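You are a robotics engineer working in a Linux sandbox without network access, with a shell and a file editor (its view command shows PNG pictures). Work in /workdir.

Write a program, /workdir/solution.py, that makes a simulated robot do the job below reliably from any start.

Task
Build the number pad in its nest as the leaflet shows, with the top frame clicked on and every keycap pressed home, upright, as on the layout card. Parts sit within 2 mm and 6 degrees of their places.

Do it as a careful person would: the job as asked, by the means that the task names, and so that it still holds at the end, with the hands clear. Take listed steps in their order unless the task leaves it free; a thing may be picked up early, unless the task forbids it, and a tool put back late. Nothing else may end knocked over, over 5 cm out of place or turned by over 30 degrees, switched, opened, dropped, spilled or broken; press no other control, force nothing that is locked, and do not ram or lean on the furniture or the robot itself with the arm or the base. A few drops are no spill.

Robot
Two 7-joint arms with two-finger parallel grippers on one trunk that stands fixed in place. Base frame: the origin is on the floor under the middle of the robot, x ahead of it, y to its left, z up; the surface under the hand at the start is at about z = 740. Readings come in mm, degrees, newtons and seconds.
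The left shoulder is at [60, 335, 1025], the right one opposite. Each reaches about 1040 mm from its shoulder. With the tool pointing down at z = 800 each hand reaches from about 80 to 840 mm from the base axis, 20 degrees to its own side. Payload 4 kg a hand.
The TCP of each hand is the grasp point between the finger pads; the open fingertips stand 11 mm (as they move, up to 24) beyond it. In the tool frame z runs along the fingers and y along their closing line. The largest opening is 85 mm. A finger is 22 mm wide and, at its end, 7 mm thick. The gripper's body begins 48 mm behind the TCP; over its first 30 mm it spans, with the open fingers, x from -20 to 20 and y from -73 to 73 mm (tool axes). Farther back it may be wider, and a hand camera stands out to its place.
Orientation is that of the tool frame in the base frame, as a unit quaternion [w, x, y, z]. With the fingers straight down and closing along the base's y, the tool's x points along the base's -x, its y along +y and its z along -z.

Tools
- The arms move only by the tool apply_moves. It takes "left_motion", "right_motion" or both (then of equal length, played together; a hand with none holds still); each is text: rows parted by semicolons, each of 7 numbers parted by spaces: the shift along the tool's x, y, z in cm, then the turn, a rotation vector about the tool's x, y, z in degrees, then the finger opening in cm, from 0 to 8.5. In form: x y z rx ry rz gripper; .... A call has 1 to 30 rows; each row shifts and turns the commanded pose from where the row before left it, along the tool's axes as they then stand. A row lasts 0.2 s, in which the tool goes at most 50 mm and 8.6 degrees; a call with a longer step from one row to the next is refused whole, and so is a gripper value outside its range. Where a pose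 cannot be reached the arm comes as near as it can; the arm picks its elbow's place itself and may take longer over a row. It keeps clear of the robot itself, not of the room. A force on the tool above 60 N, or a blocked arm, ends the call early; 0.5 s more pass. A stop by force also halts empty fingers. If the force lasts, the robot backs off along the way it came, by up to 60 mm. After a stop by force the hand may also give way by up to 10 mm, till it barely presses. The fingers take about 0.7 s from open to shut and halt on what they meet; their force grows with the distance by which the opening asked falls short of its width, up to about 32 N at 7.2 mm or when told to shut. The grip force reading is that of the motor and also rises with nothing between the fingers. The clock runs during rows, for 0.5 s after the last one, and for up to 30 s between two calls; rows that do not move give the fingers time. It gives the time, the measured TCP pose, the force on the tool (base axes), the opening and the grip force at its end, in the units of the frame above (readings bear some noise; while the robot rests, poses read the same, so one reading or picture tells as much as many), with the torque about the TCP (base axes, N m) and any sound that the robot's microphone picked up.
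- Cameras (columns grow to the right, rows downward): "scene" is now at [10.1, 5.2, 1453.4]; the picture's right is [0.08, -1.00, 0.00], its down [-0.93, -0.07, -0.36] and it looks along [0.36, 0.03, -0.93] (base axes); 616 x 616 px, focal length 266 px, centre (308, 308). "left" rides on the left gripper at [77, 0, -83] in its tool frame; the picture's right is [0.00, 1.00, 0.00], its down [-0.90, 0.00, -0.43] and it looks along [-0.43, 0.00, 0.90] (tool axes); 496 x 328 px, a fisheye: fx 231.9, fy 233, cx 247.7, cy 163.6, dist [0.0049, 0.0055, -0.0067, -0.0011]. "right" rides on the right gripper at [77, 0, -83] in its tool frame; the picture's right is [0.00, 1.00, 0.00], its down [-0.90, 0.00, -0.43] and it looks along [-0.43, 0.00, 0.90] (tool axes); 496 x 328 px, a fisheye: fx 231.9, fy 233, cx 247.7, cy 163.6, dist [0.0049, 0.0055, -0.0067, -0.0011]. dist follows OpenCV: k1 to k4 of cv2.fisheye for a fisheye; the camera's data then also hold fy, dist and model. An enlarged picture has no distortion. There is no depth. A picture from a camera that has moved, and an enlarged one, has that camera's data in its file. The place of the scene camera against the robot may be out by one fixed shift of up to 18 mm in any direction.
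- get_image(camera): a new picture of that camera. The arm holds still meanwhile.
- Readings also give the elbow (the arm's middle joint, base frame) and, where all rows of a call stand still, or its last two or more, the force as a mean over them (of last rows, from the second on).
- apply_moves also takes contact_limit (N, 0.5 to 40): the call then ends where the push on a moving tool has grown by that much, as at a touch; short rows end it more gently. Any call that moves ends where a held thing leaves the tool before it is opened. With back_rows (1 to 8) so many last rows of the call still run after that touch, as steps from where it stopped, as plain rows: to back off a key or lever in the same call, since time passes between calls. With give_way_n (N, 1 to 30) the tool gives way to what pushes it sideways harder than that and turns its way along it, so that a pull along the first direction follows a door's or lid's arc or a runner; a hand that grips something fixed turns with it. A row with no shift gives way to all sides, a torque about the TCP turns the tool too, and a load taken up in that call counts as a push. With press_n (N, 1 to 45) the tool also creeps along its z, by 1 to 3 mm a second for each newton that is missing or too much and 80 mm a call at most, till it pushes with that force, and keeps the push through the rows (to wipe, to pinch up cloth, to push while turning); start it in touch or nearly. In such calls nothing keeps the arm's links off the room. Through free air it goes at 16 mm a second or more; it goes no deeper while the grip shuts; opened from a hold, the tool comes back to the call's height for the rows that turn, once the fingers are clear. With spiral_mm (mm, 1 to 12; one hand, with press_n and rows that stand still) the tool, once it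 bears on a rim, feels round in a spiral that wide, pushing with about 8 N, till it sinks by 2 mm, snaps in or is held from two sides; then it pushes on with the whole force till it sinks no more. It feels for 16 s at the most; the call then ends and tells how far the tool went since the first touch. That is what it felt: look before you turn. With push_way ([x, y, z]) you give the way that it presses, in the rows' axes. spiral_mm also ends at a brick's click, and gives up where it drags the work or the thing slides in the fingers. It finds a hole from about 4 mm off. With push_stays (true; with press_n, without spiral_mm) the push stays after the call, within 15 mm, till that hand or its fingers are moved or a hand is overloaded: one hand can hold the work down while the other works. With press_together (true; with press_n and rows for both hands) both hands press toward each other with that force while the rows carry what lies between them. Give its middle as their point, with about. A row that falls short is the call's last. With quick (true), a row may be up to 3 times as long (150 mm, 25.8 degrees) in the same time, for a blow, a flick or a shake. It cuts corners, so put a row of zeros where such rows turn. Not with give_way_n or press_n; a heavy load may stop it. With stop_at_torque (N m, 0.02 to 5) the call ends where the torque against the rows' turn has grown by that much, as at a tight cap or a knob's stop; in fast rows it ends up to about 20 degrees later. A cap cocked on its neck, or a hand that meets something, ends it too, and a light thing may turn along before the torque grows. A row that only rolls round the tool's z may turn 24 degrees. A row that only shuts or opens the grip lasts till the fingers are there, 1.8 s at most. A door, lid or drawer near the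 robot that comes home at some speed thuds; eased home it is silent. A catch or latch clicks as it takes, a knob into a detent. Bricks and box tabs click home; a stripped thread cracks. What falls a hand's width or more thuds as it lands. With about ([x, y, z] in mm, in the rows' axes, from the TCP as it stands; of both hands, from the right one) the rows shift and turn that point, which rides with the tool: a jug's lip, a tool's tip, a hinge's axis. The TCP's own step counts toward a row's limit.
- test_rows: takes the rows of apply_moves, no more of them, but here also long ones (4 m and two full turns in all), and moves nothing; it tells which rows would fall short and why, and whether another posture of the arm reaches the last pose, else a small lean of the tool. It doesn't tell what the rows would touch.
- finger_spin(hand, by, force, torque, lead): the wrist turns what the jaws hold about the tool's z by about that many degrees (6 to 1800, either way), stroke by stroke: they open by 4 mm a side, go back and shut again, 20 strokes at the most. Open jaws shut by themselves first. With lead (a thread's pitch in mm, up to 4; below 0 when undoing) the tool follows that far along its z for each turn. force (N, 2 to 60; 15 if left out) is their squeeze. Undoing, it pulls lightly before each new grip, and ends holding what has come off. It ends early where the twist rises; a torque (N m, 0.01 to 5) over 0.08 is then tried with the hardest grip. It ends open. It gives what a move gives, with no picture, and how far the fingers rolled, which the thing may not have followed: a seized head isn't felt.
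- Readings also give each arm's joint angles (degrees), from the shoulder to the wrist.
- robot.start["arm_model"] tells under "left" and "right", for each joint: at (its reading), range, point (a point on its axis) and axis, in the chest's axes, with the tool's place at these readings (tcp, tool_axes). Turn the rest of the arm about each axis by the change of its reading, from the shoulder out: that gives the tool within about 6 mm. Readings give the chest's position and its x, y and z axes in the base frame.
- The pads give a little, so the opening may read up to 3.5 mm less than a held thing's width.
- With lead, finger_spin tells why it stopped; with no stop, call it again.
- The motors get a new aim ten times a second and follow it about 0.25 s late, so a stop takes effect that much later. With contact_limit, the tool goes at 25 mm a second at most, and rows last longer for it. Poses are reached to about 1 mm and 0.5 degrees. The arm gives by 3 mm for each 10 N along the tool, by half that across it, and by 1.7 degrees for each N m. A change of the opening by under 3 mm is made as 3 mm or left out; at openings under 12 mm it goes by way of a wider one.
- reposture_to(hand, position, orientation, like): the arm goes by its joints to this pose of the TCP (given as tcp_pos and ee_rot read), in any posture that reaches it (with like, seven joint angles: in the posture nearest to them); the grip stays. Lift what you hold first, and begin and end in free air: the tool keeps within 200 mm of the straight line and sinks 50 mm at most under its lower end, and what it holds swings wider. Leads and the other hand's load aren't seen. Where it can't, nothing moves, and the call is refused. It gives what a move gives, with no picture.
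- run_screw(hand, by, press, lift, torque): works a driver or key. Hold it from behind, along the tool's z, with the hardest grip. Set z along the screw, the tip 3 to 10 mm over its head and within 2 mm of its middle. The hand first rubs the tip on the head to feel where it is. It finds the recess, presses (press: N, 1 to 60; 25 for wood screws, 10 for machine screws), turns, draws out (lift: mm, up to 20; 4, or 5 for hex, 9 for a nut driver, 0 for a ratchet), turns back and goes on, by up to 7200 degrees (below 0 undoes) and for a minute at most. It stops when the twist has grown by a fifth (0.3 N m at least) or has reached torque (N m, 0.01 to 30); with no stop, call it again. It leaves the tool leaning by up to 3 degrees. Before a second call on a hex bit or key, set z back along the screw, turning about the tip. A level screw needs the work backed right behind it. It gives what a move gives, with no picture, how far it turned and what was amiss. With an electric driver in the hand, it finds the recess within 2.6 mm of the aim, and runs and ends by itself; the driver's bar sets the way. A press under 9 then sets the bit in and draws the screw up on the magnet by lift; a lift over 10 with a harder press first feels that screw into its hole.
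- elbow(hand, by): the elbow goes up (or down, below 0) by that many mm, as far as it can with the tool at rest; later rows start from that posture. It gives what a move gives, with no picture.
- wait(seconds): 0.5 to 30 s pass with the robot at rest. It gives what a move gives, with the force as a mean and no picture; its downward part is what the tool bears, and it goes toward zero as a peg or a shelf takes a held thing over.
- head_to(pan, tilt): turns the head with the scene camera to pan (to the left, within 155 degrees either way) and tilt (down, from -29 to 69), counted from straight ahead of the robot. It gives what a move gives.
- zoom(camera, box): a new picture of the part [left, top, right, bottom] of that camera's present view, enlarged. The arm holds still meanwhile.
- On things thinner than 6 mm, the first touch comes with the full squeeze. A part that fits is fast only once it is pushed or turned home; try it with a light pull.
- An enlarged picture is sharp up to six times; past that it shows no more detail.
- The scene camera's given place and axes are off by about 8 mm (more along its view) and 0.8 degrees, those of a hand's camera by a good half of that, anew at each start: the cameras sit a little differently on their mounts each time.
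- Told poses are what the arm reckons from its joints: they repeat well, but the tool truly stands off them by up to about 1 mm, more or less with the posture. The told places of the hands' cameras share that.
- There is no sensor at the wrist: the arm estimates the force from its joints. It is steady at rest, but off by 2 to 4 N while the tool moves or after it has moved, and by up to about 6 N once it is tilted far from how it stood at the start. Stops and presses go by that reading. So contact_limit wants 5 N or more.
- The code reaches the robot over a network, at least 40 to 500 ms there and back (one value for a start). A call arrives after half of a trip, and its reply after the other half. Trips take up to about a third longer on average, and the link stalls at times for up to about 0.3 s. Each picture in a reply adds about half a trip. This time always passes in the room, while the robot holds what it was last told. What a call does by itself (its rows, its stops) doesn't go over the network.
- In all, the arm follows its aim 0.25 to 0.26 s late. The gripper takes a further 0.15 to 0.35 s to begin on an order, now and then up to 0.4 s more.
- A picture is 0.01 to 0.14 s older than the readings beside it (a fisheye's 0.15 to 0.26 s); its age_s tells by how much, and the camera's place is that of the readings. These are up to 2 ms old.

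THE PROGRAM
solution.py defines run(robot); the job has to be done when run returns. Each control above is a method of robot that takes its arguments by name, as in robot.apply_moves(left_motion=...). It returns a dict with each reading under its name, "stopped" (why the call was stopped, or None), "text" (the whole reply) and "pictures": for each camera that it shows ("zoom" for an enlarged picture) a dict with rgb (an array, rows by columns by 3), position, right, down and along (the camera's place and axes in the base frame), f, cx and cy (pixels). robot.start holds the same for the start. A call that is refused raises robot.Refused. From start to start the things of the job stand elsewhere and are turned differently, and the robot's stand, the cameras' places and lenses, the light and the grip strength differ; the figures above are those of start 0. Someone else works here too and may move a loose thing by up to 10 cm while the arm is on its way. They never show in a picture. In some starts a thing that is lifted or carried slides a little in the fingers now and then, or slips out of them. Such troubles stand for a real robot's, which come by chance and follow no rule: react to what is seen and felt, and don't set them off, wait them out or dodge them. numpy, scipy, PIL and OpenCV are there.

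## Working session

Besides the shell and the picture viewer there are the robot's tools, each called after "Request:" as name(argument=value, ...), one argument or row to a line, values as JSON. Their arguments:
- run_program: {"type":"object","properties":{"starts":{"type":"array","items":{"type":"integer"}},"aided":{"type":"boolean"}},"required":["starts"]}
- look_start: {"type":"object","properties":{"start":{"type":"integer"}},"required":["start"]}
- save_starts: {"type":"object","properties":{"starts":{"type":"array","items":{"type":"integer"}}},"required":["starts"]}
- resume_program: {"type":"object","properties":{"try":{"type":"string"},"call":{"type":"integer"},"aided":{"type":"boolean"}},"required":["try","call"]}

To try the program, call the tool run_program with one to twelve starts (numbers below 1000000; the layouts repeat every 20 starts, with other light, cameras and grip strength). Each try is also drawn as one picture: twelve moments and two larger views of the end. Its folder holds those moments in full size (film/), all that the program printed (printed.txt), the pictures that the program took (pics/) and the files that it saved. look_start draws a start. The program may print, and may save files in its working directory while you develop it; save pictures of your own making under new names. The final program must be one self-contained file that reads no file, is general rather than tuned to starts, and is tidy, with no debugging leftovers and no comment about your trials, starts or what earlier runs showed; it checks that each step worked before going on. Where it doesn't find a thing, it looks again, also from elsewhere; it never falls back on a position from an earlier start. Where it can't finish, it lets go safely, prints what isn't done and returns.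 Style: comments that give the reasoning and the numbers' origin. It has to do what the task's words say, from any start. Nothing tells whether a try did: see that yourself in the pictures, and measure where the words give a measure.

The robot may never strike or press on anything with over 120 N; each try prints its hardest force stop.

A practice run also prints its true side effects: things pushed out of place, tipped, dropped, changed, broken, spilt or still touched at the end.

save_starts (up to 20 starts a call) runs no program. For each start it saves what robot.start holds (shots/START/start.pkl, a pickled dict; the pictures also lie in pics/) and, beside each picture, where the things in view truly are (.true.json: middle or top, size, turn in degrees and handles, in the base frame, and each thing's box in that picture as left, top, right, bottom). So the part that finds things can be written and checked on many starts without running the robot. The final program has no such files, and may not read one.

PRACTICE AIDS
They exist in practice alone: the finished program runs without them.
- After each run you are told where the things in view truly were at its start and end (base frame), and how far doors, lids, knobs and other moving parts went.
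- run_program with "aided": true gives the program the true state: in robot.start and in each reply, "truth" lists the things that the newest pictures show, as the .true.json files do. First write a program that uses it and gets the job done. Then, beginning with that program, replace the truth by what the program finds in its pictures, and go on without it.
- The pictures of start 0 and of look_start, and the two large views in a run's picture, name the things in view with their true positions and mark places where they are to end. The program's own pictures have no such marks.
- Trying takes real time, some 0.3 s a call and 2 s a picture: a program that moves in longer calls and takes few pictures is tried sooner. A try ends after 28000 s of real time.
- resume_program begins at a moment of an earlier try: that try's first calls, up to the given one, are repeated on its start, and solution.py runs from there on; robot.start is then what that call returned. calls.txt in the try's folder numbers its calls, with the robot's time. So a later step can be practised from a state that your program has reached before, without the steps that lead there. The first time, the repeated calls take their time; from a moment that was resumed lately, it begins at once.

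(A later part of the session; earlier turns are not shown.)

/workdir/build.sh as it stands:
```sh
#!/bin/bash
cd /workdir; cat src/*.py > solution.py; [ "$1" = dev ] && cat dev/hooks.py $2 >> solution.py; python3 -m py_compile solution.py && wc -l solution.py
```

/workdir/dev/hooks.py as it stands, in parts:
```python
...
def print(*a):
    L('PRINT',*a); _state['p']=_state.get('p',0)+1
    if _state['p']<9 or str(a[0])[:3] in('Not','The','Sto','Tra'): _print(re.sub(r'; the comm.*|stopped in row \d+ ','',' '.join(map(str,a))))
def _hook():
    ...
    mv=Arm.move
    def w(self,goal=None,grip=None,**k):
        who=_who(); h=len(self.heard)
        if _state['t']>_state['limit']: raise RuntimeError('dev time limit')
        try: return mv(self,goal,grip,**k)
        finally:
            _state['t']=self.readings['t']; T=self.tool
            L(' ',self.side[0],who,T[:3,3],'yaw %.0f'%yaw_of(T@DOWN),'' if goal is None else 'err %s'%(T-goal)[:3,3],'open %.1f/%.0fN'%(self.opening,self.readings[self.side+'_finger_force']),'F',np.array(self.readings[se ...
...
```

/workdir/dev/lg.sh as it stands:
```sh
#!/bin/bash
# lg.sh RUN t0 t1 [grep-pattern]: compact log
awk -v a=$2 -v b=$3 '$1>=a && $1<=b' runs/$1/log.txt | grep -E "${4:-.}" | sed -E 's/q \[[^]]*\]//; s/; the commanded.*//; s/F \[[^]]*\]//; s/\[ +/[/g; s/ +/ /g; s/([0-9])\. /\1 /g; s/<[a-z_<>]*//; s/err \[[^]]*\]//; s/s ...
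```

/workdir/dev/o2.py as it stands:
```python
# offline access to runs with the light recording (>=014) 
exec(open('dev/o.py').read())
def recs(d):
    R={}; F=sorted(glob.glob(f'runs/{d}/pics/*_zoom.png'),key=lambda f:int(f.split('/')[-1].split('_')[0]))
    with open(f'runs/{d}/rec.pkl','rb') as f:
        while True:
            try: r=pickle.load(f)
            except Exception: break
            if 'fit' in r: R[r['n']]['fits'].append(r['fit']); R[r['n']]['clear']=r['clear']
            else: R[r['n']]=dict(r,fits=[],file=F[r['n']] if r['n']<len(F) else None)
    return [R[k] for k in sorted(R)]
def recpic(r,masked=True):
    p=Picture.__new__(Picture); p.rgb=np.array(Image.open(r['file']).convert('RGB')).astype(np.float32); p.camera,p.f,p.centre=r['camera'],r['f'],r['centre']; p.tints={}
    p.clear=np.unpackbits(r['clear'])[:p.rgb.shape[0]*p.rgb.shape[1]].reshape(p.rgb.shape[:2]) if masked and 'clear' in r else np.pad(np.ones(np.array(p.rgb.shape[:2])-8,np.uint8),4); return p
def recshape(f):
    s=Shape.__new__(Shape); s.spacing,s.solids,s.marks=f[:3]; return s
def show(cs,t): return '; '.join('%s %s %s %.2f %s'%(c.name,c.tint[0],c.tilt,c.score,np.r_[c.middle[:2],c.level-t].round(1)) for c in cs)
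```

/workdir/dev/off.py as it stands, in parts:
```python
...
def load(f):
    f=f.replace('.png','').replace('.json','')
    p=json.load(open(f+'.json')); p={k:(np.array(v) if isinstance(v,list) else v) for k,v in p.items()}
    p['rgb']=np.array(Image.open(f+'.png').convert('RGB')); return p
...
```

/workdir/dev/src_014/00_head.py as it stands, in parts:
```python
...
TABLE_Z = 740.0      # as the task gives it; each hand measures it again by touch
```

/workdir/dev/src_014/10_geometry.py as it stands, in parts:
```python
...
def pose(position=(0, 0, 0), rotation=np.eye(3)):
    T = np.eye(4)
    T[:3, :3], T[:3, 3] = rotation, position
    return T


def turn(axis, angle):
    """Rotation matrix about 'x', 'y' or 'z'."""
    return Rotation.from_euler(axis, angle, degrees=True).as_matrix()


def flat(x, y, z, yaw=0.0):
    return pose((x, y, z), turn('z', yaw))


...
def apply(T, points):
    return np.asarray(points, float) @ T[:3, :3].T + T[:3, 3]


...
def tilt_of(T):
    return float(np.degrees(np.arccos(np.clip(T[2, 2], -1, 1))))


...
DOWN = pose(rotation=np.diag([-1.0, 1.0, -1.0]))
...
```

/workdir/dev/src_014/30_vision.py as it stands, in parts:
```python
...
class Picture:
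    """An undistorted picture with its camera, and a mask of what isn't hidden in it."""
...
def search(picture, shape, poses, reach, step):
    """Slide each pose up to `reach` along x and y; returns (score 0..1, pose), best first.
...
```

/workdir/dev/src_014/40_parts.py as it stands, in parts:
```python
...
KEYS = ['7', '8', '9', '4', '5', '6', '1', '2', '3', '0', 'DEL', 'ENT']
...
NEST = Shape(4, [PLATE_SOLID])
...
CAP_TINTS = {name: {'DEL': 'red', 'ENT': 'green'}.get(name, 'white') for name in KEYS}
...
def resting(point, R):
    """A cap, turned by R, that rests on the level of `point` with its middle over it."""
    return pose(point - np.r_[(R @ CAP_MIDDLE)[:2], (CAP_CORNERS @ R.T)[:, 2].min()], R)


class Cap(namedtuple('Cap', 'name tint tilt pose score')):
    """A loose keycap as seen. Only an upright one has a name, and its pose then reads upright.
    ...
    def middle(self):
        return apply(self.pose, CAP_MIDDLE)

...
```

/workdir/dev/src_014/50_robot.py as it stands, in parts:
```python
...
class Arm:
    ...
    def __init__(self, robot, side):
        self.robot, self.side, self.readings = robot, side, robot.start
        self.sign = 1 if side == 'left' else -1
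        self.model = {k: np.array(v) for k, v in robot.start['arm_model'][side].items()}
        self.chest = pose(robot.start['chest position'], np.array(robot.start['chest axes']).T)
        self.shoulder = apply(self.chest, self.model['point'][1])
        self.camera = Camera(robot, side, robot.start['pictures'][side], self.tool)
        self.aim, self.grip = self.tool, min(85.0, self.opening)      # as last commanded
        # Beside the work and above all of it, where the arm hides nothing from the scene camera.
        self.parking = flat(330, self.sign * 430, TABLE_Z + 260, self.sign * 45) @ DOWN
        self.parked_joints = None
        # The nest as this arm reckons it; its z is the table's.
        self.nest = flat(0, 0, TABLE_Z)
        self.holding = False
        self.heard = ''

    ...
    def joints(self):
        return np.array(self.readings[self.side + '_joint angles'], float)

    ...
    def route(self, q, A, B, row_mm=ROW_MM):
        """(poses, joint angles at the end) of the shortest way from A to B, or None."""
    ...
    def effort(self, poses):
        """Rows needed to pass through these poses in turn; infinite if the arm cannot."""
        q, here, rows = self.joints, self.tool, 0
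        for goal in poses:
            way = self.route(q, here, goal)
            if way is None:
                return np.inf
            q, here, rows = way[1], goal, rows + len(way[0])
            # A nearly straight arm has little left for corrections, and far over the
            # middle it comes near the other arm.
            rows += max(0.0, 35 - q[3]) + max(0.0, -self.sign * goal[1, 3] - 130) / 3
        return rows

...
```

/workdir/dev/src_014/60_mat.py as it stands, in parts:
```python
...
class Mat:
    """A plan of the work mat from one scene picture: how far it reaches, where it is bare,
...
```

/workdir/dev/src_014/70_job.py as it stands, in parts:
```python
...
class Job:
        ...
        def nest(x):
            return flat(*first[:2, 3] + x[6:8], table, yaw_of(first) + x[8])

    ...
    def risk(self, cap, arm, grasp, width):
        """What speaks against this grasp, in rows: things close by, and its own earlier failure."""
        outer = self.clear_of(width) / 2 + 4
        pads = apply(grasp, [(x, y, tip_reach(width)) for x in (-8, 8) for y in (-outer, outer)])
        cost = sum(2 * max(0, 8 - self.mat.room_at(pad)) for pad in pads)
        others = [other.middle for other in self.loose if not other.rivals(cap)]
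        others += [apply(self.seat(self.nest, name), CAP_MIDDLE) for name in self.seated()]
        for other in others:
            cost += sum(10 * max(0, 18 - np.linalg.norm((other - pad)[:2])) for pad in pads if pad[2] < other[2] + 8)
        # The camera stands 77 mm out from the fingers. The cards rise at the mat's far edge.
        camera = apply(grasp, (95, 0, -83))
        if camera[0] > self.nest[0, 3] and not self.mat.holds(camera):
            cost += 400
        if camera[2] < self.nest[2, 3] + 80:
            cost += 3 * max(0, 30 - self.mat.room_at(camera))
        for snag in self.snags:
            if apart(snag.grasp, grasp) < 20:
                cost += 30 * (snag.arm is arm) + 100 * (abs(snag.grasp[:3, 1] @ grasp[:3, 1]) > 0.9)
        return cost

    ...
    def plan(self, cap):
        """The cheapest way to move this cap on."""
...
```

```bash
cd /workdir && cat dev/o.py && python3 - <<'E'
import re
p='src/50_robot.py'; s=open(p).read()
old='''            way = self.route(q, here, goal)
            if way is None:
                return np.inf
            q, here, rows = way[1], goal, rows + len(way[0])
            # A nearly straight arm has little left for corrections, and far over the
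            # middle it comes near the other arm.
            rows += max(0.0, 35 - q[3]) + max(0.0, -self.sign * goal[1, 3] - 130) / 3
'''
new='''            # Far over the middle, the wrist would come within 200 mm of the other, parked hand.
            over = -self.sign * apply(goal, (0, 0, -200))[1]
            way = self.route(q, here, goal) if over < 230 else None
            if way is None:
                return np.inf
            q, here, rows = way[1], goal, rows + len(way[0])
            # A nearly straight arm has little left for corrections.
            rows += max(0.0, 35 - q[3]) + max(0.0, over - 130) / 3
'''
assert old in s; open(p,'w').write(s.replace(old,new))
p='src/70_job.py'; s=open(p).read()
old="cost += 30 * (snag.arm is arm) + 100 *"
assert old in s; open(p,'w').write(s.replace(old,"cost += 100 * (snag.arm is arm) + 100 *"))
E
grep -h " park<" runs/014_start2*/log.txt | sed -E 's/.*(l|r) park.* q /\1 /' | sort | uniq -c | head -30
```

```text
import glob,sys,time,json
from PIL import Image
for _f in ['dev/head.py']+sorted(glob.glob('src/*.py')): exec(open(_f).read())
np.set_printoptions(precision=2,suppress=True,linewidth=200)
S10=(10,15,16,18,19,8,5,1)
def data(s): return pickle.load(open(f'runs/010_start{s}/data.pkl','rb'))
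def overlay(p,items,crop=None,size=None):
    k=3; im=cv2.resize(p.rgb.astype(np.uint8),None,fx=k,fy=k,interpolation=cv2.INTER_CUBIC)
    im[cv2.resize(p.clear,None,fx=k,fy=k)==0]//=2
    for shape,T in items:
        for tint,pts,px,n in shape.edges(p,T):
            for q,nn in zip(px,n):
                a=(q+.5)*k-.5; cv2.circle(im,tuple(np.round(a).astype(int).tolist()),2,(255,255,0),-1); cv2.line(im,tuple(np.round(a).astype(int).tolist()),tuple(np.round(a+nn*6).astype(int).tolist()),(255,0,255),1)
    if crop is not None:
        c=((p.project(crop[0])+.5)*k).astype(int); h=int(crop[1]*p.scale(crop[0])*k); im=cv2.getRectSubPix(im,(2*h,2*h),tuple(map(float,c)))
    return im if size is None else cv2.resize(im,(size,size),interpolation=cv2.INTER_AREA)
def sheet(ims,cols,out='pics/a.png'):
    ims=list(ims)
    while len(ims)%cols: ims.append(ims[0]*0)
    Image.fromarray(np.vstack([np.hstack(ims[i:i+cols]) for i in range(0,len(ims),cols)]).astype(np.uint8)).save(out)
def six(T): return np.r_[T[:3,3],rotvec(T)]
from scipy.optimize import least_squares, minimize
PL=Shape(4,[('red',block(139.2,119.2,0,8))])
def solve_cam(views,table):
    corners=rectangle(140,120,8)
    def miss(x):
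        N=flat(*(views[0][1][:2,3]+x[6:8]),table,yaw_of(views[0][1])+x[8])
        return np.r_[np.ravel([apply(tool@nudge(x[:6])@np.linalg.inv(tool)@seen,corners)-apply(N,corners) for tool,seen in views])/0.7, x[:6]/[5,5,5,.5,.5,.5]]
    r=least_squares(miss,np.zeros(9)); x=r.x
    return nudge(x[:6]),flat(*(views[0][1][:2,3]+x[6:8]),table,yaw_of(views[0][1])+x[8]),x,r.fun[:-6]*.7
def calib(d):
    out={}
    for h in('left','right'):
        views=[]
        for sh in d['shots']:
            if sh['tag']=='nest' and sh['cam']==h:
                p=Picture(sh['pic']); c=sh['truth']['bottom case']['centre']
                best=[]
                for dz in(-8,0,8):
                    sc,T=search(p,PL,[flat(c[0],c[1],740+dz,a) for a in(-3,0,3)],20,1.5)[0]; best.append((sc,T))
                T=max(best,key=lambda b:b[0])[1]
                T,q=fit(p,PL,T,[10,10,10,3,3,3],(5,2,1,.6)); views.append((sh['tool'],T))
        out[h]=solve_cam(views,740)
    return out
def pic(sh,cal):
    if sh['cam']=='scene': return Picture(sh['pic'])
    return Picture(sh['pic'],sh['tool']@cal[sh['cam']][0]@np.linalg.inv(sh['tool']))
def cost(p,shape,T,reach=.8):
    m,n=match_edges(p,shape,T,reach); sc=p.scale(T[:3,3])
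    e=((p.project(apply(T,m[:,:3]))-m[:,3:5])*m[:,5:]).sum(1)/sc
    return (np.sum(e**2/(e**2+.3**2))+(n-len(m)))/max(n,1)
      1 l [  1   0  22 116   0  64 156]  
      1 l [  7   0  28 116   0  64 156]  
      1 l [ -7   0  14 115   0  65 156]  
      1 l [ 22  -1  43 116   1  64 156]  
      1 l [-18   0   3 115   0  64 156]  
      1 l [-24   1  -4 115   0  64 156]  
      1 l [-32   1 -12 115   0  65 155]  
      1 l [-39   1 -19 115   0  64 155]  
      1 r [  54   34  112  116  -32   80 -156]  
      1 r [-22   0  -2 115   0  64 155]  
      1 r [-52   2 -32 114   1  64 155]  
      1 r [-92   9 -79 113  10  65 144]  
      1 r [-93   9 -80 114  10  64 145]  
      1 r [-94  12 -83 114  13  66 140]  
```

```bash
cd /workdir && python3 - <<'E'
p='src/50_robot.py'; s=open(p).read()
old='''        # Beside the work and above all of it, where the arm hides nothing from the scene camera.
        self.parking = flat(330, self.sign * 430, TABLE_Z + 260, self.sign * 45) @ DOWN
'''
new='''        # Beside the work and above all of it, where the arm hides nothing from the scene camera.
        # Any nearer, the upper arm would stand upright, with two of its joints in line.
        self.parking = flat(400, self.sign * 450, TABLE_Z + 260, self.sign * 45) @ DOWN
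'''
assert old in s; open(p,'w').write(s.replace(old,new))
E
cat > dev/a16.py <<'E'
# offline planning check for all layouts
exec(open('dev/o2.py').read())
class R: pass
def job(s):
    r=R(); r.start=pickle.load(open(f'shots/{s}/start.pkl','rb')); j=Job(r)
    T=json.load(open(f'shots/{s}/pics/000_scene.true.json'))['things']; D={t['name']:t for t in T}
    c=D['bottom case']['centre']; j.nest=flat(c[0],c[1],740)
    p=Picture(r.start['pictures']['scene'])
    seen=search(p,NEST,[j.nest],45,3)[0][1]; p.camera=pose(j.nest[:3,3]-seen[:3,3])@p.camera
    j.mat=Mat(p,j.nest)
    for a in j.arms:
        a.nest=j.nest; q=a.route(a.joints,a.tool,a.parking)[1]; x,y,z,w=Rotation.from_matrix(a.parking[:3,:3]).as_quat()
        a.readings=dict(a.readings); a.readings[a.side+'_joint angles']=q; a.readings[a.side+'_tcp_pos']=a.parking[:3,3]; a.readings[a.side+'_ee_rot']=[w,x,y,z]; a.reset_posture=lambda:None
    return j,D
NAMES=dict(zip('seven eight nine four five six one two three zero delete enter'.split(),KEYS))
def kind(t,cap):
    if t.release is None: return t.arm.side[0]
    return t.arm.side[0]+'(%d>%d,lean%d,w%d)'%(cap.tilt,tilt_of(t.release),tilt_of(t.grasp@DOWN),t.width)
if sys.argv[0].endswith('a16.py'):
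  for s in range(20):
    j,D=job(s); caps=[]; t0=time.time()
    for n,k in NAMES.items():
        t=D.get(n+' keycap')
        if not t: print('unseen',n); continue
        tilt=min((0,48,97,180),key=lambda a:abs(a-t['tilt']))
        caps.append(Cap(k if tilt==0 else None,CAP_TINTS[k],tilt,resting(np.r_[t['centre'][:2],t['foot_top_z'][0]],turn('z',t['yaw']+90)@turn('y',tilt)),1.1))
    j.loose=caps; out=[]
    for c in caps:
        try: out.append(kind(j.plan(c),c))
        except Mishap: out.append('NONE%s'%c.middle.round())
    print(s,j.nest[:2,3],' '.join(out),'spot',None if j.spot is None else j.spot[:2],'%.0fs'%(time.time()-t0), j.arms[0].joints.round() if s==0 else '')
E
timeout 550 python3 dev/a16.py
```

```text
Traceback (most recent call last):
  File "/workdir/dev/a16.py", line 21, in <module>
    j,D=job(s); caps=[]; t0=time.time()
        ~~~^^^
  File "/workdir/dev/a16.py", line 7, in job
    c=D['bottom case']['centre']; j.nest=flat(c[0],c[1],740)
      ~^^^^^^^^^^^^^^^
KeyError: 'bottom case'
```

```bash
cd /workdir && python3 - <<'E'
import json
for s in range(20):
    T=json.load(open(f'shots/{s}/pics/000_scene.true.json'))['things']
    if s==0: print([t['name'] for t in T])
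    print(s,[(t['name'],t['centre']) for t in T if 'case' in t['name'] or 'nest' in t['name']])
E
```

```text
['green membrane', 'blue dome sheet', 'top frame', 'seven keycap', 'eight keycap', 'nine keycap', 'four keycap', 'five keycap', 'six keycap', 'one keycap', 'two keycap', 'three keycap', 'zero keycap', 'delete keycap', 'enter keycap', 'keycap carrier']
0 []
1 []
2 []
3 []
4 []
5 []
6 []
7 []
8 []
9 []
10 []
11 []
12 []
13 []
14 []
15 []
16 []
17 []
18 []
19 []
```

```bash
cd /workdir && python3 - <<'E'
p='dev/a16.py'; s=open(p).read()
s=s.replace("""    c=D['bottom case']['centre']; j.nest=flat(c[0],c[1],740)
    p=Picture(r.start['pictures']['scene'])
""","""    p=Picture(r.start['pictures']['scene'])
    for cam in('left','right'):
        for t in json.load(open(f'shots/{s}/pics/000_{cam}.true.json'))['things']: D.setdefault(t['name'],t)
    if 'keycap carrier' in D: c=np.array(D['keycap carrier']['centre'])+[0,215,0]
    else: c=search(p,NEST,[flat(480,0,740)],300,3)[0][1][:3,3]
    j.nest=flat(c[0],c[1],740)
""")
open(p,'w').write(s)
E
timeout 550 python3 dev/a16.py
```

```text
0 [410.  25.] r r l l l r r r r l r r(0>0,lean12,w16) spot [538.   1.] 4s [-24.  10.  -5. 104.   1.  66. 154.]
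1 [393.  78.] l r l r r l r l r r r r spot None 3s 
2 [450. -93.] r r r l l r r r r r r r spot None 3s 
3 [510. -25.] r r l r r l r l r r r r spot None 3s 
4 [405.  72.] l r r r l l r r r r r r(0>0,lean12,w16) spot [309. -36.] 4s 
5 [560.  25.] l l r l l(0>0,lean12,w16) l r r r r r r spot [432. -35.] 4s 
6 [460. -75.] r r r l l l r r(0>0,lean12,w16) l l r r spot [388.  45.] 4s 
7 [510. -15.] l r r r r r r l l r r l spot None 3s 
8 [483. -36.] r(0>0,lean0,w16) r l r r r r r l r r r spot [363.  36.] 3s 
9 [460. -75.] r r l l r(0>0,lean12,w16) r r r r r r r spot [488.  97.] 4s 
10 [460.  25.] r r(180>179,lean0,w7) r r r r r r r l l r spot [328.  29.] 3s 
11 [510.  75.] l l r r r r r r l r r r spot None 3s 
12 [510.  75.] r l l r r r l r r r r r spot None 3s 
13 [510. -25.] r r r r r r r l r r l r spot None 3s 
14 [438. -27.] r r l l r r r l r r r r spot None 4s 
15 [417. -27.] r r(0>0,lean12,w16) r l(48>0,lean0,w17) r(0>0,lean12,w16) l l r l r r r spot [529.  97.] 4s 
16 [411. -84.] l r(0>0,lean11,w16) l r(0>0,lean12,w16) r r r(97>48,lean0,w17) r r r r r spot [351.  92.] 4s 
17 [510.  75.] r r l l r l r r l l l l spot None 4s 
18 [ 460. -125.] r r r r r(97>48,lean0,w17) r r r r r r r(48>0,lean0,w17) spot [536.  -5.] 2s 
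19 [432.  30.] r r l r r l r r r(97>47,lean0,w17) r r r(48>0,lean0,w17) spot [564.  -2.] 4s 
```

```bash
cd /workdir && ./build.sh dev
```

```text
1536 solution.py
```

Request:
run_program(
  starts=[44,56,58,59,48],
)

```text
start 44: the program ran to its end; ended at 129 s after 91 calls; force stops 0; side effects: none; picture: runs/015_start44/film.png
truly, at the start (base frame, mm): green membrane middle [415.0, 297.0, 757.0], turned -78.0 degrees; blue dome sheet middle [432.0, 211.0, 759.0], turned -78.0 degrees; top frame middle [397.0, 383.0, 761.0], turned -78.0 degrees; seven keycap middle [536.0, -24.0, 749.0], turned 124.0 degrees; eight keycap middle [519.0, -262.0, 749.0], turned 39.0 degrees; nine keycap middle [585.0, -14.0, 749.0], turned 38.0 degrees; four keycap middle [265.0, -169.0, 749.0], turned -46.0 degrees; five keycap middle [239.0, 39.0, 749.0], turned 166.0 degrees; six keycap middle [243.0, 86.0, 749.0], turned -133.0 degrees; one keycap middle [402.0, -276.0, 749.0], turned 19.0 degrees; two keycap middle [214.0, -119.0, 749.0], turned 14.0 degrees; three keycap middle [307.0, 59.0, 749.0], turned 10.0 degrees; zero keycap middle [526.0, -111.0, 749.0], turned -33.0 degrees; delete keycap middle [250.0, -76.0, 749.0], turned 179.0 degrees; enter keycap middle [295.0, -302.0, 749.0], turned -127.0 degrees; leaflet middle [662.0, 247.0, 873.0], turned -105.0 degrees
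truly, at the end (base frame, mm): green membrane middle [411.0, 75.0, 755.0], turned -90.0 degrees; blue dome sheet middle [410.0, 75.0, 758.0], turned -90.0 degrees; top frame middle [410.0, 75.0, 766.0], turned -90.0 degrees; seven keycap middle [526.0, -13.0, 749.0], turned 138.0 degrees; eight keycap middle [519.0, -262.0, 749.0], turned 39.0 degrees; nine keycap middle [585.0, -14.0, 749.0], turned 38.0 degrees; four keycap middle [265.0, -169.0, 749.0], turned -46.0 degrees; five keycap middle [239.0, 39.0, 749.0], turned 166.0 degrees; six keycap middle [243.0, 86.0, 749.0], turned -133.0 degrees; one keycap middle [402.0, -276.0, 749.0], turned 19.0 degrees; two keycap middle [214.0, -119.0, 749.0], turned 14.0 degrees; three keycap middle [307.0, 59.0, 749.0], turned 10.0 degrees; zero keycap middle [526.0, -111.0, 749.0], turned -33.0 degrees; delete keycap middle [250.0, -76.0, 749.0], turned 179.0 degrees; enter keycap middle [295.0, -302.0, 749.0], turned -127.0 degrees; bottom case middle [410.0, 75.0, 758.0], turned -90.0 degrees
turn r
  File "solution.py", line 1378, in insert
    arm.travel(raised(self.seat(arm.nest, name), entry + 8) @ np.linalg.inv(held), still=2)
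    ~~~~~~~~~~^^^^^^^^^^^^^^^^^^^^^^^^^^^^^^^^^^^^^^^^^^^^^^^^^^^^^^^^^^^^^^^^^^^^^^^^^^^^^
  File "solution.py", line 731, in travel
    self.move(self.above(goal))
    ~~~~~~~~~^^^^^^^^^^^^^^^^^^
  File "solution.py", line 1497, in w
    try: return mv(self,goal,grip,**k)
                ~~^^^^^^^^^^^^^^^^^^^^
  File "solution.py", line 694, in move
    return self.move(goal, None, row_mm, still, **options)
           ~~~~~~~~~^^^^^^^^^^^^^^^^^^^^^^^^^^^^^^^^^^^^^^
TypeError: _hook.<locals>.w() takes from 1 to 3 positional arguments but 5 were given

start 56: the program ran to its end; ended at 163 s after 112 calls; force stops 0; side effects: none; picture: runs/015_start56/film.png
truly, at the start (base frame, mm): green membrane middle [445.0, 198.0, 757.0], turned -88.0 degrees; blue dome sheet middle [448.0, 110.0, 759.0], turned -88.0 degrees; top frame middle [443.0, 286.0, 761.0], turned -88.0 degrees; seven keycap middle [528.0, -19.0, 749.0], turned -178.0 degrees; eight keycap middle [251.0, -272.0, 749.0], turned 156.0 degrees; nine keycap middle [369.0, 28.0, 749.0], turned -121.0 degrees; four keycap middle [253.0, -318.0, 749.0], turned 152.0 degrees; five keycap middle [473.0, -169.0, 749.0], turned 42.0 degrees; six keycap middle [297.0, -268.0, 749.0], turned -34.0 degrees; one keycap middle [385.0, -159.0, 749.0], turned 136.0 degrees; two keycap middle [374.0, -430.0, 749.0], turned -134.0 degrees; three keycap middle [543.0, 88.0, 749.0], turned 64.0 degrees; zero keycap middle [285.0, -124.0, 749.0], turned -150.0 degrees; delete keycap middle [518.0, -77.0, 749.0], turned 59.0 degrees; enter keycap middle [617.0, -180.0, 749.0], turned -84.0 degrees; key layout card middle [645.0, -325.0, 873.0], turned -86.0 degrees
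truly, at the end (base frame, mm): green membrane middle [411.0, -76.0, 755.0], turned -90.0 degrees; blue dome sheet middle [410.0, -75.0, 758.0], turned -90.0 degrees; top frame middle [410.0, -75.0, 766.0], turned -90.0 degrees; seven keycap middle [431.0, -56.0, 772.0], turned -90.0 degrees; eight keycap middle [308.0, -208.0, 749.0], turned 171.0 degrees; nine keycap middle [369.0, 28.0, 749.0], turned -121.0 degrees; four keycap middle [253.0, -318.0, 749.0], turned 152.0 degrees; five keycap middle [473.0, -169.0, 749.0], turned 42.0 degrees; six keycap middle [297.0, -268.0, 749.0], turned -34.0 degrees; one keycap middle [335.0, -173.0, 749.0], turned 134.0 degrees; two keycap middle [374.0, -430.0, 749.0], turned -134.0 degrees; three keycap middle [543.0, 88.0, 749.0], turned 64.0 degrees; zero keycap middle [285.0, -124.0, 749.0], turned -150.0 degrees; delete keycap middle [518.0, -77.0, 749.0], turned 59.0 degrees; enter keycap middle [617.0, -180.0, 749.0], turned -84.0 degrees; bottom case middle [410.0, -75.0, 758.0], turned -90.0 degrees
"solution.py", line 1366, in fit_key
    self.set_down(arm, cap, release, held)
    ~~~~~~~~~~~~~^^^^^^^^^^^^^^^^^^^^^^^^^
  File "solution.py", line 1324, in set_down
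    arm.travel(raised(goal, 10))
    ~~~~~~~~~~^^^^^^^^^^^^^^^^^^
  File "solution.py", line 731, in travel
    self.move(self.above(goal))
    ~~~~~~~~~^^^^^^^^^^^^^^^^^^
  File "solution.py", line 1497, in w
    try: return mv(self,goal,grip,**k)
                ~~^^^^^^^^^^^^^^^^^^^^
  File "solution.py", line 694, in move
    return self.move(goal, None, row_mm, still, **options)
           ~~~~~~~~~^^^^^^^^^^^^^^^^^^^^^^^^^^^^^^^^^^^^^^
TypeError: _hook.<locals>.w() takes from 1 to 3 positional arguments but 5 were given

start 58: the program ran to its end; ended at 680 s after 382 calls; force stops 0; side effects: none; picture: runs/015_start58/film.png
truly, at the start (base frame, mm): green membrane middle [413.0, 102.0, 757.0], turned -76.0 degrees; blue dome sheet middle [434.0, 16.0, 759.0], turned -76.0 degrees; top frame middle [393.0, 187.0, 761.0], turned -76.0 degrees; seven keycap middle [393.0, -450.0, 749.0], turned 14.0 degrees; eight keycap middle [325.0, -230.0, 749.0], turned -99.0 degrees; nine keycap middle [593.0, -391.0, 749.0], turned -91.0 degrees; four keycap middle [583.0, -108.0, 749.0], turned 26.0 degrees; five keycap middle [537.0, -254.0, 749.0], turned -157.0 degrees; six keycap middle [301.0, -410.0, 749.0], turned 146.0 degrees; one keycap middle [333.0, -95.0, 749.0], turned -127.0 degrees; two keycap middle [447.0, -483.0, 749.0], turned 81.0 degrees; three keycap middle [575.0, -150.0, 749.0], turned -160.0 degrees; zero keycap middle [327.0, -173.0, 749.0], turned -140.0 degrees; delete keycap middle [526.0, -214.0, 749.0], turned -99.0 degrees; enter keycap middle [415.0, -244.0, 748.0], turned -164.0 degrees; parts rest middle [413.0, 102.0, 748.0], turned -76.0 degrees
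truly, at the end (base frame, mm): green membrane middle [461.0, -124.0, 755.0], turned -90.0 degrees; blue dome sheet middle [460.0, -124.0, 758.0], turned -90.0 degrees; top frame middle [460.0, -125.0, 766.0], turned -90.0 degrees; seven keycap middle [481.0, -106.0, 772.0], turned -88.0 degrees; eight keycap middle [481.0, -125.0, 772.0], turned -90.0 degrees; nine keycap middle [481.0, -144.0, 772.0], turned -89.0 degrees; four keycap middle [462.0, -106.0, 772.0], turned -90.0 degrees; five keycap middle [462.0, -125.0, 772.0], turned -89.0 degrees; six keycap middle [462.0, -144.0, 772.0], turned -90.0 degrees; one keycap middle [443.0, -106.0, 772.0], turned -90.0 degrees; two keycap middle [443.0, -125.0, 772.0], turned -91.0 degrees; three keycap middle [443.0, -144.0, 772.0], turned -89.0 degrees; zero keycap middle [424.0, -106.0, 772.0], turned -89.0 degrees; delete keycap middle [424.0, -125.0, 772.0], turned -88.0 degrees; enter keycap middle [424.0, -144.0, 772.0], turned -90.0 degrees; yellow plug middle [403.0, 511.0, 746.0], turned 180.0 degrees
The number pad is built.

start 59: the program ran to its end; ended at 523 s after 392 calls; force stops 0; side effects: none; picture: runs/015_start59/film.png
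truly, at the start (base frame, mm): green membrane middle [323.0, 271.0, 757.0], turned -79.0 degrees; blue dome sheet middle [339.0, 184.0, 759.0], turned -79.0 degrees; top frame middle [306.0, 357.0, 761.0], turned -79.0 degrees; seven keycap middle [532.0, -338.0, 749.0], turned -52.0 degrees; eight keycap middle [286.0, -66.0, 749.0], turned -116.0 degrees; nine keycap middle [244.0, -217.0, 749.0], turned 25.0 degrees; four keycap middle [518.0, 56.0, 749.0], turned 77.0 degrees; five keycap middle [557.0, -158.0, 749.0], turned 42.0 degrees; six keycap middle [260.0, 11.0, 749.0], turned -143.0 degrees; one keycap middle [337.0, -81.0, 749.0], turned 79.0 degrees; two keycap middle [569.0, -212.0, 749.0], turned -123.0 degrees; three keycap middle [326.0, -216.0, 749.0], turned 66.0 degrees; zero keycap middle [553.0, -84.0, 749.0], turned -176.0 degrees; delete keycap middle [480.0, -59.0, 749.0], turned -47.0 degrees; enter keycap middle [472.0, 106.0, 748.0], turned -19.0 degrees; bottom case middle [410.0, 25.0, 758.0], turned -90.0 degrees
truly, at the end (base frame, mm): green membrane middle [411.0, 26.0, 755.0], turned -90.0 degrees; blue dome sheet middle [410.0, 26.0, 758.0], turned -90.0 degrees; top frame middle [410.0, 25.0, 766.0], turned -90.0 degrees; seven keycap middle [431.0, 44.0, 772.0], turned -89.0 degrees; eight keycap middle [431.0, 25.0, 772.0], turned -91.0 degrees; nine keycap middle [431.0, 6.0, 772.0], turned -89.0 degrees; four keycap middle [412.0, 44.0, 772.0], turned -91.0 degrees; five keycap middle [412.0, 25.0, 772.0], turned -90.0 degrees; six keycap middle [412.0, 6.0, 772.0], turned -91.0 degrees; one keycap middle [393.0, 45.0, 772.0], turned -90.0 degrees; two keycap middle [393.0, 26.0, 772.0], turned -90.0 degrees;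 three keycap middle [393.0, 7.0, 772.0], turned -91.0 degrees; zero keycap middle [374.0, 45.0, 772.0], turned -89.0 degrees; delete keycap middle [374.0, 26.0, 772.0], turned -90.0 degrees; enter keycap middle [374.0, 7.0, 772.0], turned -90.0 degrees; blue dome box middle [375.0, -570.0, 748.0], turned -90.0 degrees
key 4: not where it was
The number pad is built.

start 48: the program ran to its end; ended at 173 s after 124 calls; force stops 0; side effects: none; picture: runs/015_start48/film.png
truly, at the start (base frame, mm): green membrane middle [436.0, 248.0, 757.0], turned -94.0 degrees; blue dome sheet middle [429.0, 160.0, 759.0], turned -94.0 degrees; top frame middle [442.0, 336.0, 761.0], turned -94.0 degrees; seven keycap middle [474.0, -258.0, 753.0], turned 6.0 degrees; eight keycap middle [357.0, -109.0, 749.0], turned 11.0 degrees; nine keycap middle [646.0, -16.0, 749.0], turned 88.0 degrees; four keycap middle [358.0, -270.0, 749.0], turned -74.0 degrees; five keycap middle [643.0, -282.0, 749.0], turned 24.0 degrees; six keycap middle [394.0, -84.0, 749.0], turned -103.0 degrees; one keycap middle [358.0, -154.0, 749.0], turned -156.0 degrees; two keycap middle [554.0, -128.0, 749.0], turned 72.0 degrees; three keycap middle [614.0, -68.0, 749.0], turned 140.0 degrees; zero keycap middle [333.0, -31.0, 749.0], turned -86.0 degrees; delete keycap middle [657.0, -361.0, 749.0], turned -145.0 degrees; enter keycap middle [649.0, -144.0, 749.0], turned 4.0 degrees; bottom case middle [510.0, -25.0, 758.0], turned -90.0 degrees
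truly, at the end (base frame, mm): green membrane middle [510.0, -25.0, 755.0], turned -90.0 degrees; blue dome sheet middle [510.0, -25.0, 758.0], turned -90.0 degrees; top frame middle [510.0, -25.0, 766.0], turned -90.0 degrees; seven keycap middle [531.0, -6.0, 772.0], turned -89.0 degrees; eight keycap middle [430.0, -115.0, 749.0], turned 54.0 degrees; nine keycap middle [646.0, -16.0, 749.0], turned 88.0 degrees; four keycap middle [358.0, -270.0, 749.0], turned -74.0 degrees; five keycap middle [643.0, -282.0, 749.0], turned 24.0 degrees; six keycap middle [394.0, -84.0, 749.0], turned -103.0 degrees; one keycap middle [358.0, -154.0, 749.0], turned -156.0 degrees; two keycap middle [554.0, -128.0, 749.0], turned 72.0 degrees; three keycap middle [614.0, -68.0, 749.0], turned 140.0 degrees; zero keycap middle [333.0, -31.0, 749.0], turned -86.0 degrees; delete keycap middle [657.0, -361.0, 749.0], turned -145.0 degrees; enter keycap middle [649.0, -144.0, 749.0], turned 4.0 degrees; bottom case middle [510.0, -25.0, 758.0], turned -90.0 degrees
turn r
  File "solution.py", line 1378, in insert
    arm.travel(raised(self.seat(arm.nest, name), entry + 8) @ np.linalg.inv(held), still=2)
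    ~~~~~~~~~~^^^^^^^^^^^^^^^^^^^^^^^^^^^^^^^^^^^^^^^^^^^^^^^^^^^^^^^^^^^^^^^^^^^^^^^^^^^^^
  File "solution.py", line 731, in travel
    self.move(self.above(goal))
    ~~~~~~~~~^^^^^^^^^^^^^^^^^^
  File "solution.py", line 1497, in w
    try: return mv(self,goal,grip,**k)
                ~~^^^^^^^^^^^^^^^^^^^^
  File "solution.py", line 694, in move
    return self.move(goal, None, row_mm, still, **options)
           ~~~~~~~~~^^^^^^^^^^^^^^^^^^^^^^^^^^^^^^^^^^^^^^
TypeError: _hook.<locals>.w() takes from 1 to 3 positional arguments but 5 were given
```

```bash
cd /workdir && sed -i 's/def w(self,goal=None,grip=None,\*\*k):/def w(self,goal=None,grip=None,*a,**k):/; s/try: return mv(self,goal,grip,\*\*k)/try: return mv(self,goal,grip,*a,**k)/' dev/hooks.py && for r in 44 56 48; do echo == $r; grep -v -E "PIC|FIT" runs/015_start$r/log.txt | grep -B9 "PRINT Trace" | sed -E 's/\[ +/[/g; s/ +/ /g; s/([0-9])\. /\1 /g; s/<[a-z_<>]*//; s/; the comm.*//' | cut -c1-220; done; echo; W=200 dev/lg.sh 015_start59 0 1000 | grep -B6 -A14 "PRINT key 4"; tail -3 runs/015_start44/calls.txt | cut -c1-600
```

```text
== 44
== 56
== 48

 197.8 l rise [430.1 6 826.8] yaw 0  open 0.0/26N 
 197.8 RET press True 
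 197.8 RET fit_key True 
 197.8 == fit_key 4
 199.9 l go [518.3 55.6 826.3] yaw -13  open 30.0/0N 
 199.9 CAPS 0.0s  #36
 199.9 PRINT key 4: not where it was
 199.9 == fit_key 4
 203.5 l park [400.2 449 1001 ] yaw 45  open 30.0/0N 
 203.5 CAPS 1.1s 6 w 0 1.21 [259.1 11.5 0 ]; None g 48 0.70 [471.9 107.5 0 ] #38
 203.5 CAPS 0.8s None w 48 1.12 [525.5 -11.2 0 ]; None g 48 0.71 [472.4 107.2 -0 ] #39
 203.5 CAPS 0.8s 6 w 0 1.21 [259.1 11.5 0 ]; 1 w 0 1.09 [335.8 -80.7 -0 ]; None w 97 0.78 [321.2 -213.7 -0 ] #40
 203.5 CAPS 1.2s 0 w 0 1.15 [553.6 -84.9 0 ]; None w 48 1.14 [525.5 -11.2 0 ]; DEL r 0 1.14 [479.9 -59.8 -0 ]; 5 w 0 1.13 [556.9 -159.5 0 ]; 2 w 0 1.06 [569.7 -213.2 0 ] #41
 203.5 CAPS 0.2s None w 97 0.78 [321.2 -213.7 -0 ] #42
 203.5 CAPS 0.2s 2 w 0 1.07 [569.7 -213.1 -0 ] #43
 213.0 l go [526.4 -9.9 827.5] yaw 75  open 30.0/0N 
 213.0 CAPS 0.2s None w 48 1.22 [525.5 -10.2 -0 ] #44
 214.2 l go [525.9 -10 794 ] yaw 76  open 30.0/0N 
 216.0 l lower [525.7 -10.1 775.2] yaw 76  open 30.0/0N 
 217.3 l set_grip [525.7 -10.1 775.2] yaw 76 open 18.0/5N 
 218.8 l rise [525.2 -10 826.6] yaw 76  open 18.0/5N 
89 125.6 s apply_moves
90 127.2 s apply_moves
91 128.6 s apply_moves
```

```bash
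cd /workdir && for r in 44 56 48; do echo == $r; grep -E "^ *[0-9]+\.[0-9] " runs/015_start$r/log.txt | grep -v -E "PIC|FIT|PRINT" | tail -9 | sed -E 's/\[ +/[/g; s/ +/ /g; s/([0-9])\. /\1 /g; s/<[a-z_<>]*//; s/; the comm.*//; s/q \[[^]]*\]//' | cut -c1-220; done
```

```text
== 44
 111.8 CAPS 0.3s 1 w 0 1.22 [402.7 -275.9 0 ]; 8 w 0 1.18 [521.3 -262 0 ]
 121.1 l go [538.1 -22.9 825.2] yaw 34 err [0.44 0.63 -1.7 ] open 30.0/0N F [2 1 1.]  
 121.1 CAPS 0.3s 7 w 0 1.22 [537.5 -23.5 0 ]; None w 0 0.54 [586.9 -13.6 -0 ]
 122.6 l go [537.7 -23.8 797.2] yaw 35 err [0.23 -0.25 0.83] open 30.0/0N F [2 0 1.]  
 124.5 l lower [537.9 -23.4 777.4] yaw 34 err [0.43 0.15 -0.97] open 30.0/0N F [2 1 -2.]  
 125.6 l set_grip [538 -23.6 778.4] yaw 34 open 16.4/5N F [1 -1 -1.]  
 127.2 l rise [537.7 -22.9 827 ] yaw 34 err [0.12 0.61 0.1 ] open 16.4/5N F [1 0 -2.]  
 128.6 l travel [514.3 1.9 827.4] yaw 66 err [83.62 -91.99 0.5 ] open 14.0/0N F [3 -1 -2.]  stopped in row 5 (left hand): the held thing left the tool
 128.6 cpu 9.549816209
== 56
 152.0 l park [401.6 449.8 1001.2] yaw 45 err [1.6 -0.2 1.2] open 0.0/29N F [0 -1 1.]  
 154.6 r go [254.7 -272.7 825.4] yaw -24 err [0.03 -0.47 -0.5 ] open 30.0/0N F [0 -2 -1.]  
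 154.6 CAPS 0.3s 8 w 0 1.22 [251.4 -271.4 0 ]; None w 180 0.54 [300.3 -269.8 0 ]
 156.4 r go [255.9 -273.6 791.8] yaw -24 err [-0.09 -0.2 -1.05] open 30.0/0N F [-1 -1 -1.]  
 158.2 r lower [256.7 -273.9 775 ] yaw -24 err [0.71 -0.5 0.15] open 30.0/0N F [-1 -1 0.]  
 159.3 r set_grip [256.7 -273.9 775 ] yaw -24 open 16.8/9N F [-1 -1 0.]  
 160.9 r rise [257 -273.6 826.3] yaw -24 err [0.72 -0.03 0.4 ] open 16.8/10N F [-0 1 -2.]  
 162.5 r travel [378.3 -132.6 825.1] yaw 5 err [-140.61 -161.64 -0.8 ] open 13.7/0N F [1 -2 -0.]  stopped in row 5 (right hand): the held thing left the tool
 162.5 cpu 11.684768085
== 48
 162.2 == fit_key 8
 164.7 r go [355.5 -109.5 827.7] yaw -170 err [0.09 -0.76 1.2 ] open 30.1/0N F [2 1 -0.]  
 164.7 CAPS 0.4s 8 w 0 1.18 [357.2 -109.2 0 ]; 6 w 0 1.11 [394.4 -84.3 0 ]; 1 w 0 1.08 [358.7 -153.8 -0 ]
 166.2 r go [357.4 -109.5 795.7] yaw -169 err [0.16 -0.31 -0.27] open 30.1/0N F [1 0 1.]  
 168.0 r lower [357.4 -109.7 778.1] yaw -169 err [0.16 -0.51 0.13] open 30.1/0N F [-0 1 2.]  
 169.1 r set_grip [357.3 -109.8 778.1] yaw -169 open 16.1/5N F [-0 1 2.]  
 170.7 r rise [356.9 -109.3 827 ] yaw -169 err [-0.38 0.03 0.5 ] open 16.1/5N F [1 3 -1.]  
 173.1 r travel [473.3 -52.2 826.5] yaw 124 err [-58.29 -27.55 0 ] open 13.9/0N F [-1 -2 0.]  stopped in row 10 (right hand): the held thing left the tool
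 173.1 cpu 13.626894817999998
```

```bash
cd /workdir && ./build.sh dev
```

```text
1536 solution.py
```

Request:
run_program(
  starts=[44,56,48,45],
)

```text
start 44: the program ran to its end; ended at 464 s after 343 calls; force stops 0; side effects: none; picture: runs/016_start44/film.png
truly, at the start (base frame, mm): green membrane middle [415.0, 297.0, 757.0], turned -78.0 degrees; blue dome sheet middle [432.0, 211.0, 759.0], turned -78.0 degrees; top frame middle [397.0, 383.0, 761.0], turned -78.0 degrees; seven keycap middle [536.0, -24.0, 749.0], turned 124.0 degrees; eight keycap middle [519.0, -262.0, 749.0], turned 39.0 degrees; nine keycap middle [585.0, -14.0, 749.0], turned 38.0 degrees; four keycap middle [265.0, -169.0, 749.0], turned -46.0 degrees; five keycap middle [239.0, 39.0, 749.0], turned 166.0 degrees; six keycap middle [243.0, 86.0, 749.0], turned -133.0 degrees; one keycap middle [402.0, -276.0, 749.0], turned 19.0 degrees; two keycap middle [214.0, -119.0, 749.0], turned 14.0 degrees; three keycap middle [307.0, 59.0, 749.0], turned 10.0 degrees; zero keycap middle [526.0, -111.0, 749.0], turned -33.0 degrees; delete keycap middle [250.0, -76.0, 749.0], turned 179.0 degrees; enter keycap middle [295.0, -302.0, 749.0], turned -127.0 degrees; leaflet middle [662.0, 247.0, 873.0], turned -105.0 degrees
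truly, at the end (base frame, mm): green membrane middle [411.0, 76.0, 755.0], turned -90.0 degrees; blue dome sheet middle [410.0, 75.0, 758.0], turned -90.0 degrees; top frame middle [410.0, 76.0, 766.0], turned -90.0 degrees; seven keycap middle [431.0, 95.0, 772.0], turned -91.0 degrees; eight keycap middle [431.0, 76.0, 772.0], turned -90.0 degrees; nine keycap middle [431.0, 57.0, 772.0], turned -90.0 degrees; four keycap middle [412.0, 95.0, 772.0], turned -90.0 degrees; five keycap middle [412.0, 76.0, 772.0], turned -90.0 degrees; six keycap middle [412.0, 57.0, 772.0], turned -90.0 degrees; one keycap middle [393.0, 95.0, 772.0], turned -89.0 degrees; two keycap middle [393.0, 76.0, 772.0], turned -90.0 degrees; three keycap middle [393.0, 57.0, 772.0], turned -91.0 degrees; zero keycap middle [374.0, 95.0, 772.0], turned -91.0 degrees; delete keycap middle [374.0, 76.0, 772.0], turned -90.0 degrees; enter keycap middle [374.0, 57.0, 772.0], turned -90.0 degrees; blue dome box middle [375.0, -520.0, 748.0], turned -90.0 degrees
The number pad is built.

start 56: the program ran to its end; ended at 830 s after 613 calls; force stops 0; side effects: none; picture: runs/016_start56/film.png
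truly, at the start (base frame, mm): green membrane middle [445.0, 198.0, 757.0], turned -88.0 degrees; blue dome sheet middle [448.0, 110.0, 759.0], turned -88.0 degrees; top frame middle [443.0, 286.0, 761.0], turned -88.0 degrees; seven keycap middle [528.0, -19.0, 749.0], turned -178.0 degrees; eight keycap middle [251.0, -272.0, 749.0], turned 156.0 degrees; nine keycap middle [369.0, 28.0, 749.0], turned -121.0 degrees; four keycap middle [253.0, -318.0, 749.0], turned 152.0 degrees; five keycap middle [473.0, -169.0, 749.0], turned 42.0 degrees; six keycap middle [297.0, -268.0, 749.0], turned -34.0 degrees; one keycap middle [385.0, -159.0, 749.0], turned 136.0 degrees; two keycap middle [374.0, -430.0, 749.0], turned -134.0 degrees; three keycap middle [543.0, 88.0, 749.0], turned 64.0 degrees; zero keycap middle [285.0, -124.0, 749.0], turned -150.0 degrees; delete keycap middle [518.0, -77.0, 749.0], turned 59.0 degrees; enter keycap middle [617.0, -180.0, 749.0], turned -84.0 degrees; key layout card middle [645.0, -325.0, 873.0], turned -86.0 degrees
truly, at the end (base frame, mm): green membrane middle [410.0, -74.0, 755.0], turned -89.0 degrees; blue dome sheet middle [411.0, -74.0, 758.0], turned -90.0 degrees; top frame middle [410.0, -75.0, 766.0], turned -90.0 degrees; seven keycap middle [431.0, -56.0, 772.0], turned -89.0 degrees; eight keycap middle [431.0, -75.0, 772.0], turned -89.0 degrees; nine keycap middle [431.0, -94.0, 772.0], turned -90.0 degrees; four keycap middle [412.0, -56.0, 772.0], turned -91.0 degrees; five keycap middle [412.0, -75.0, 772.0], turned -90.0 degrees; six keycap middle [412.0, -94.0, 772.0], turned -90.0 degrees; one keycap middle [393.0, -56.0, 772.0], turned -90.0 degrees; two keycap middle [393.0, -75.0, 772.0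], turned -90.0 degrees; three keycap middle [393.0, -94.0, 772.0], turned -89.0 degrees; zero keycap middle [374.0, -56.0, 772.0], turned -90.0 degrees; delete keycap middle [374.0, -75.0, 772.0], turned -90.0 degrees; enter keycap middle [374.0, -94.0, 772.0], turned -91.0 degrees; yellow plug middle [353.0, 561.0, 746.0], turned 180.0 degrees
the blue dome sheet: not where it was
key 1: the cap is not in the fingers
key 1: the fingers met something
The number pad is built.

start 48: the program ran to its end; ended at 688 s after 510 calls; force stops 0; side effects: none; picture: runs/016_start48/film.png
truly, at the start (base frame, mm): green membrane middle [436.0, 248.0, 757.0], turned -94.0 degrees; blue dome sheet middle [429.0, 160.0, 759.0], turned -94.0 degrees; top frame middle [442.0, 336.0, 761.0], turned -94.0 degrees; seven keycap middle [474.0, -258.0, 753.0], turned 6.0 degrees; eight keycap middle [357.0, -109.0, 749.0], turned 11.0 degrees; nine keycap middle [646.0, -16.0, 749.0], turned 88.0 degrees; four keycap middle [358.0, -270.0, 749.0], turned -74.0 degrees; five keycap middle [643.0, -282.0, 749.0], turned 24.0 degrees; six keycap middle [394.0, -84.0, 749.0], turned -103.0 degrees; one keycap middle [358.0, -154.0, 749.0], turned -156.0 degrees; two keycap middle [554.0, -128.0, 749.0], turned 72.0 degrees; three keycap middle [614.0, -68.0, 749.0], turned 140.0 degrees; zero keycap middle [333.0, -31.0, 749.0], turned -86.0 degrees; delete keycap middle [657.0, -361.0, 749.0], turned -145.0 degrees; enter keycap middle [649.0, -144.0, 749.0], turned 4.0 degrees; bottom case middle [510.0, -25.0, 758.0], turned -90.0 degrees
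truly, at the end (base frame, mm): green membrane middle [510.0, -24.0, 755.0], turned -90.0 degrees; blue dome sheet middle [511.0, -24.0, 758.0], turned -90.0 degrees; top frame middle [510.0, -24.0, 766.0], turned -90.0 degrees; seven keycap middle [531.0, -5.0, 772.0], turned -91.0 degrees; eight keycap middle [531.0, -24.0, 772.0], turned -91.0 degrees; nine keycap middle [531.0, -43.0, 772.0], turned -90.0 degrees; four keycap middle [512.0, -5.0, 772.0], turned -90.0 degrees; five keycap middle [512.0, -24.0, 772.0], turned -89.0 degrees; six keycap middle [512.0, -43.0, 772.0], turned -90.0 degrees; one keycap middle [493.0, -5.0, 772.0], turned -91.0 degrees; two keycap middle [493.0, -24.0, 772.0], turned -90.0 degrees; three keycap middle [493.0, -43.0, 772.0], turned -90.0 degrees; zero keycap middle [474.0, -5.0, 772.0], turned -90.0 degrees; delete keycap middle [474.0, -24.0, 772.0], turned -90.0 degrees; enter keycap middle [474.0, -43.0, 772.0], turned -89.0 degrees; blue plug middle [359.0, 577.0, 746.0], turned -180.0 degrees
key 7: the cap is not in the fingers
key 7: the cap is not in the fingers
key 7: the cap is not in the fingers
key 1: the cap is not in the fingers
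The number pad is built.

start 45: the program ran to its end; ended at 622 s after 362 calls; force stops 0; side effects: none; picture: runs/016_start45/film.png
truly, at the start (base frame, mm): green membrane middle [522.0, 289.0, 757.0], turned -96.0 degrees; blue dome sheet middle [513.0, 202.0, 759.0], turned -96.0 degrees; top frame middle [532.0, 377.0, 761.0], turned -96.0 degrees; seven keycap middle [660.0, 162.0, 749.0], turned -3.0 degrees; eight keycap middle [373.0, -90.0, 749.0], turned 113.0 degrees; nine keycap middle [506.0, -323.0, 749.0], turned 82.0 degrees; four keycap middle [672.0, 15.0, 749.0], turned -28.0 degrees; five keycap middle [724.0, 7.0, 749.0], turned 130.0 degrees; six keycap middle [389.0, 20.0, 749.0], turned -140.0 degrees; one keycap middle [432.0, -144.0, 749.0], turned -163.0 degrees; two keycap middle [718.0, -117.0, 749.0], turned 139.0 degrees; three keycap middle [564.0, -304.0, 749.0], turned 76.0 degrees; zero keycap middle [396.0, -286.0, 749.0], turned -161.0 degrees; delete keycap middle [665.0, -321.0, 749.0], turned -93.0 degrees; enter keycap middle [669.0, -61.0, 749.0], turned 80.0 degrees; parts rest middle [522.0, 289.0, 748.0], turned -96.0 degrees
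truly, at the end (base frame, mm): green membrane middle [561.0, 26.0, 755.0], turned -90.0 degrees; blue dome sheet middle [560.0, 26.0, 758.0], turned -90.0 degrees; top frame middle [560.0, 26.0, 766.0], turned -90.0 degrees; seven keycap middle [581.0, 45.0, 772.0], turned -89.0 degrees; eight keycap middle [581.0, 26.0, 772.0], turned -90.0 degrees; nine keycap middle [581.0, 7.0, 772.0], turned -91.0 degrees; four keycap middle [562.0, 45.0, 772.0], turned -90.0 degrees; five keycap middle [562.0, 26.0, 772.0], turned -88.0 degrees; six keycap middle [562.0, 7.0, 772.0], turned -90.0 degrees; one keycap middle [543.0, 45.0, 772.0], turned -90.0 degrees; two keycap middle [543.0, 26.0, 772.0], turned -89.0 degrees; three keycap middle [543.0, 7.0, 772.0], turned -90.0 degrees; zero keycap middle [524.0, 45.0, 772.0], turned -90.0 degrees; delete keycap middle [524.0, 26.0, 772.0], turned -91.0 degrees; enter keycap middle [524.0, 7.0, 772.0], turned -89.0 degrees; yellow connector box middle [440.0, -570.0, 748.0], turned -87.0 degrees
The number pad is built.
```

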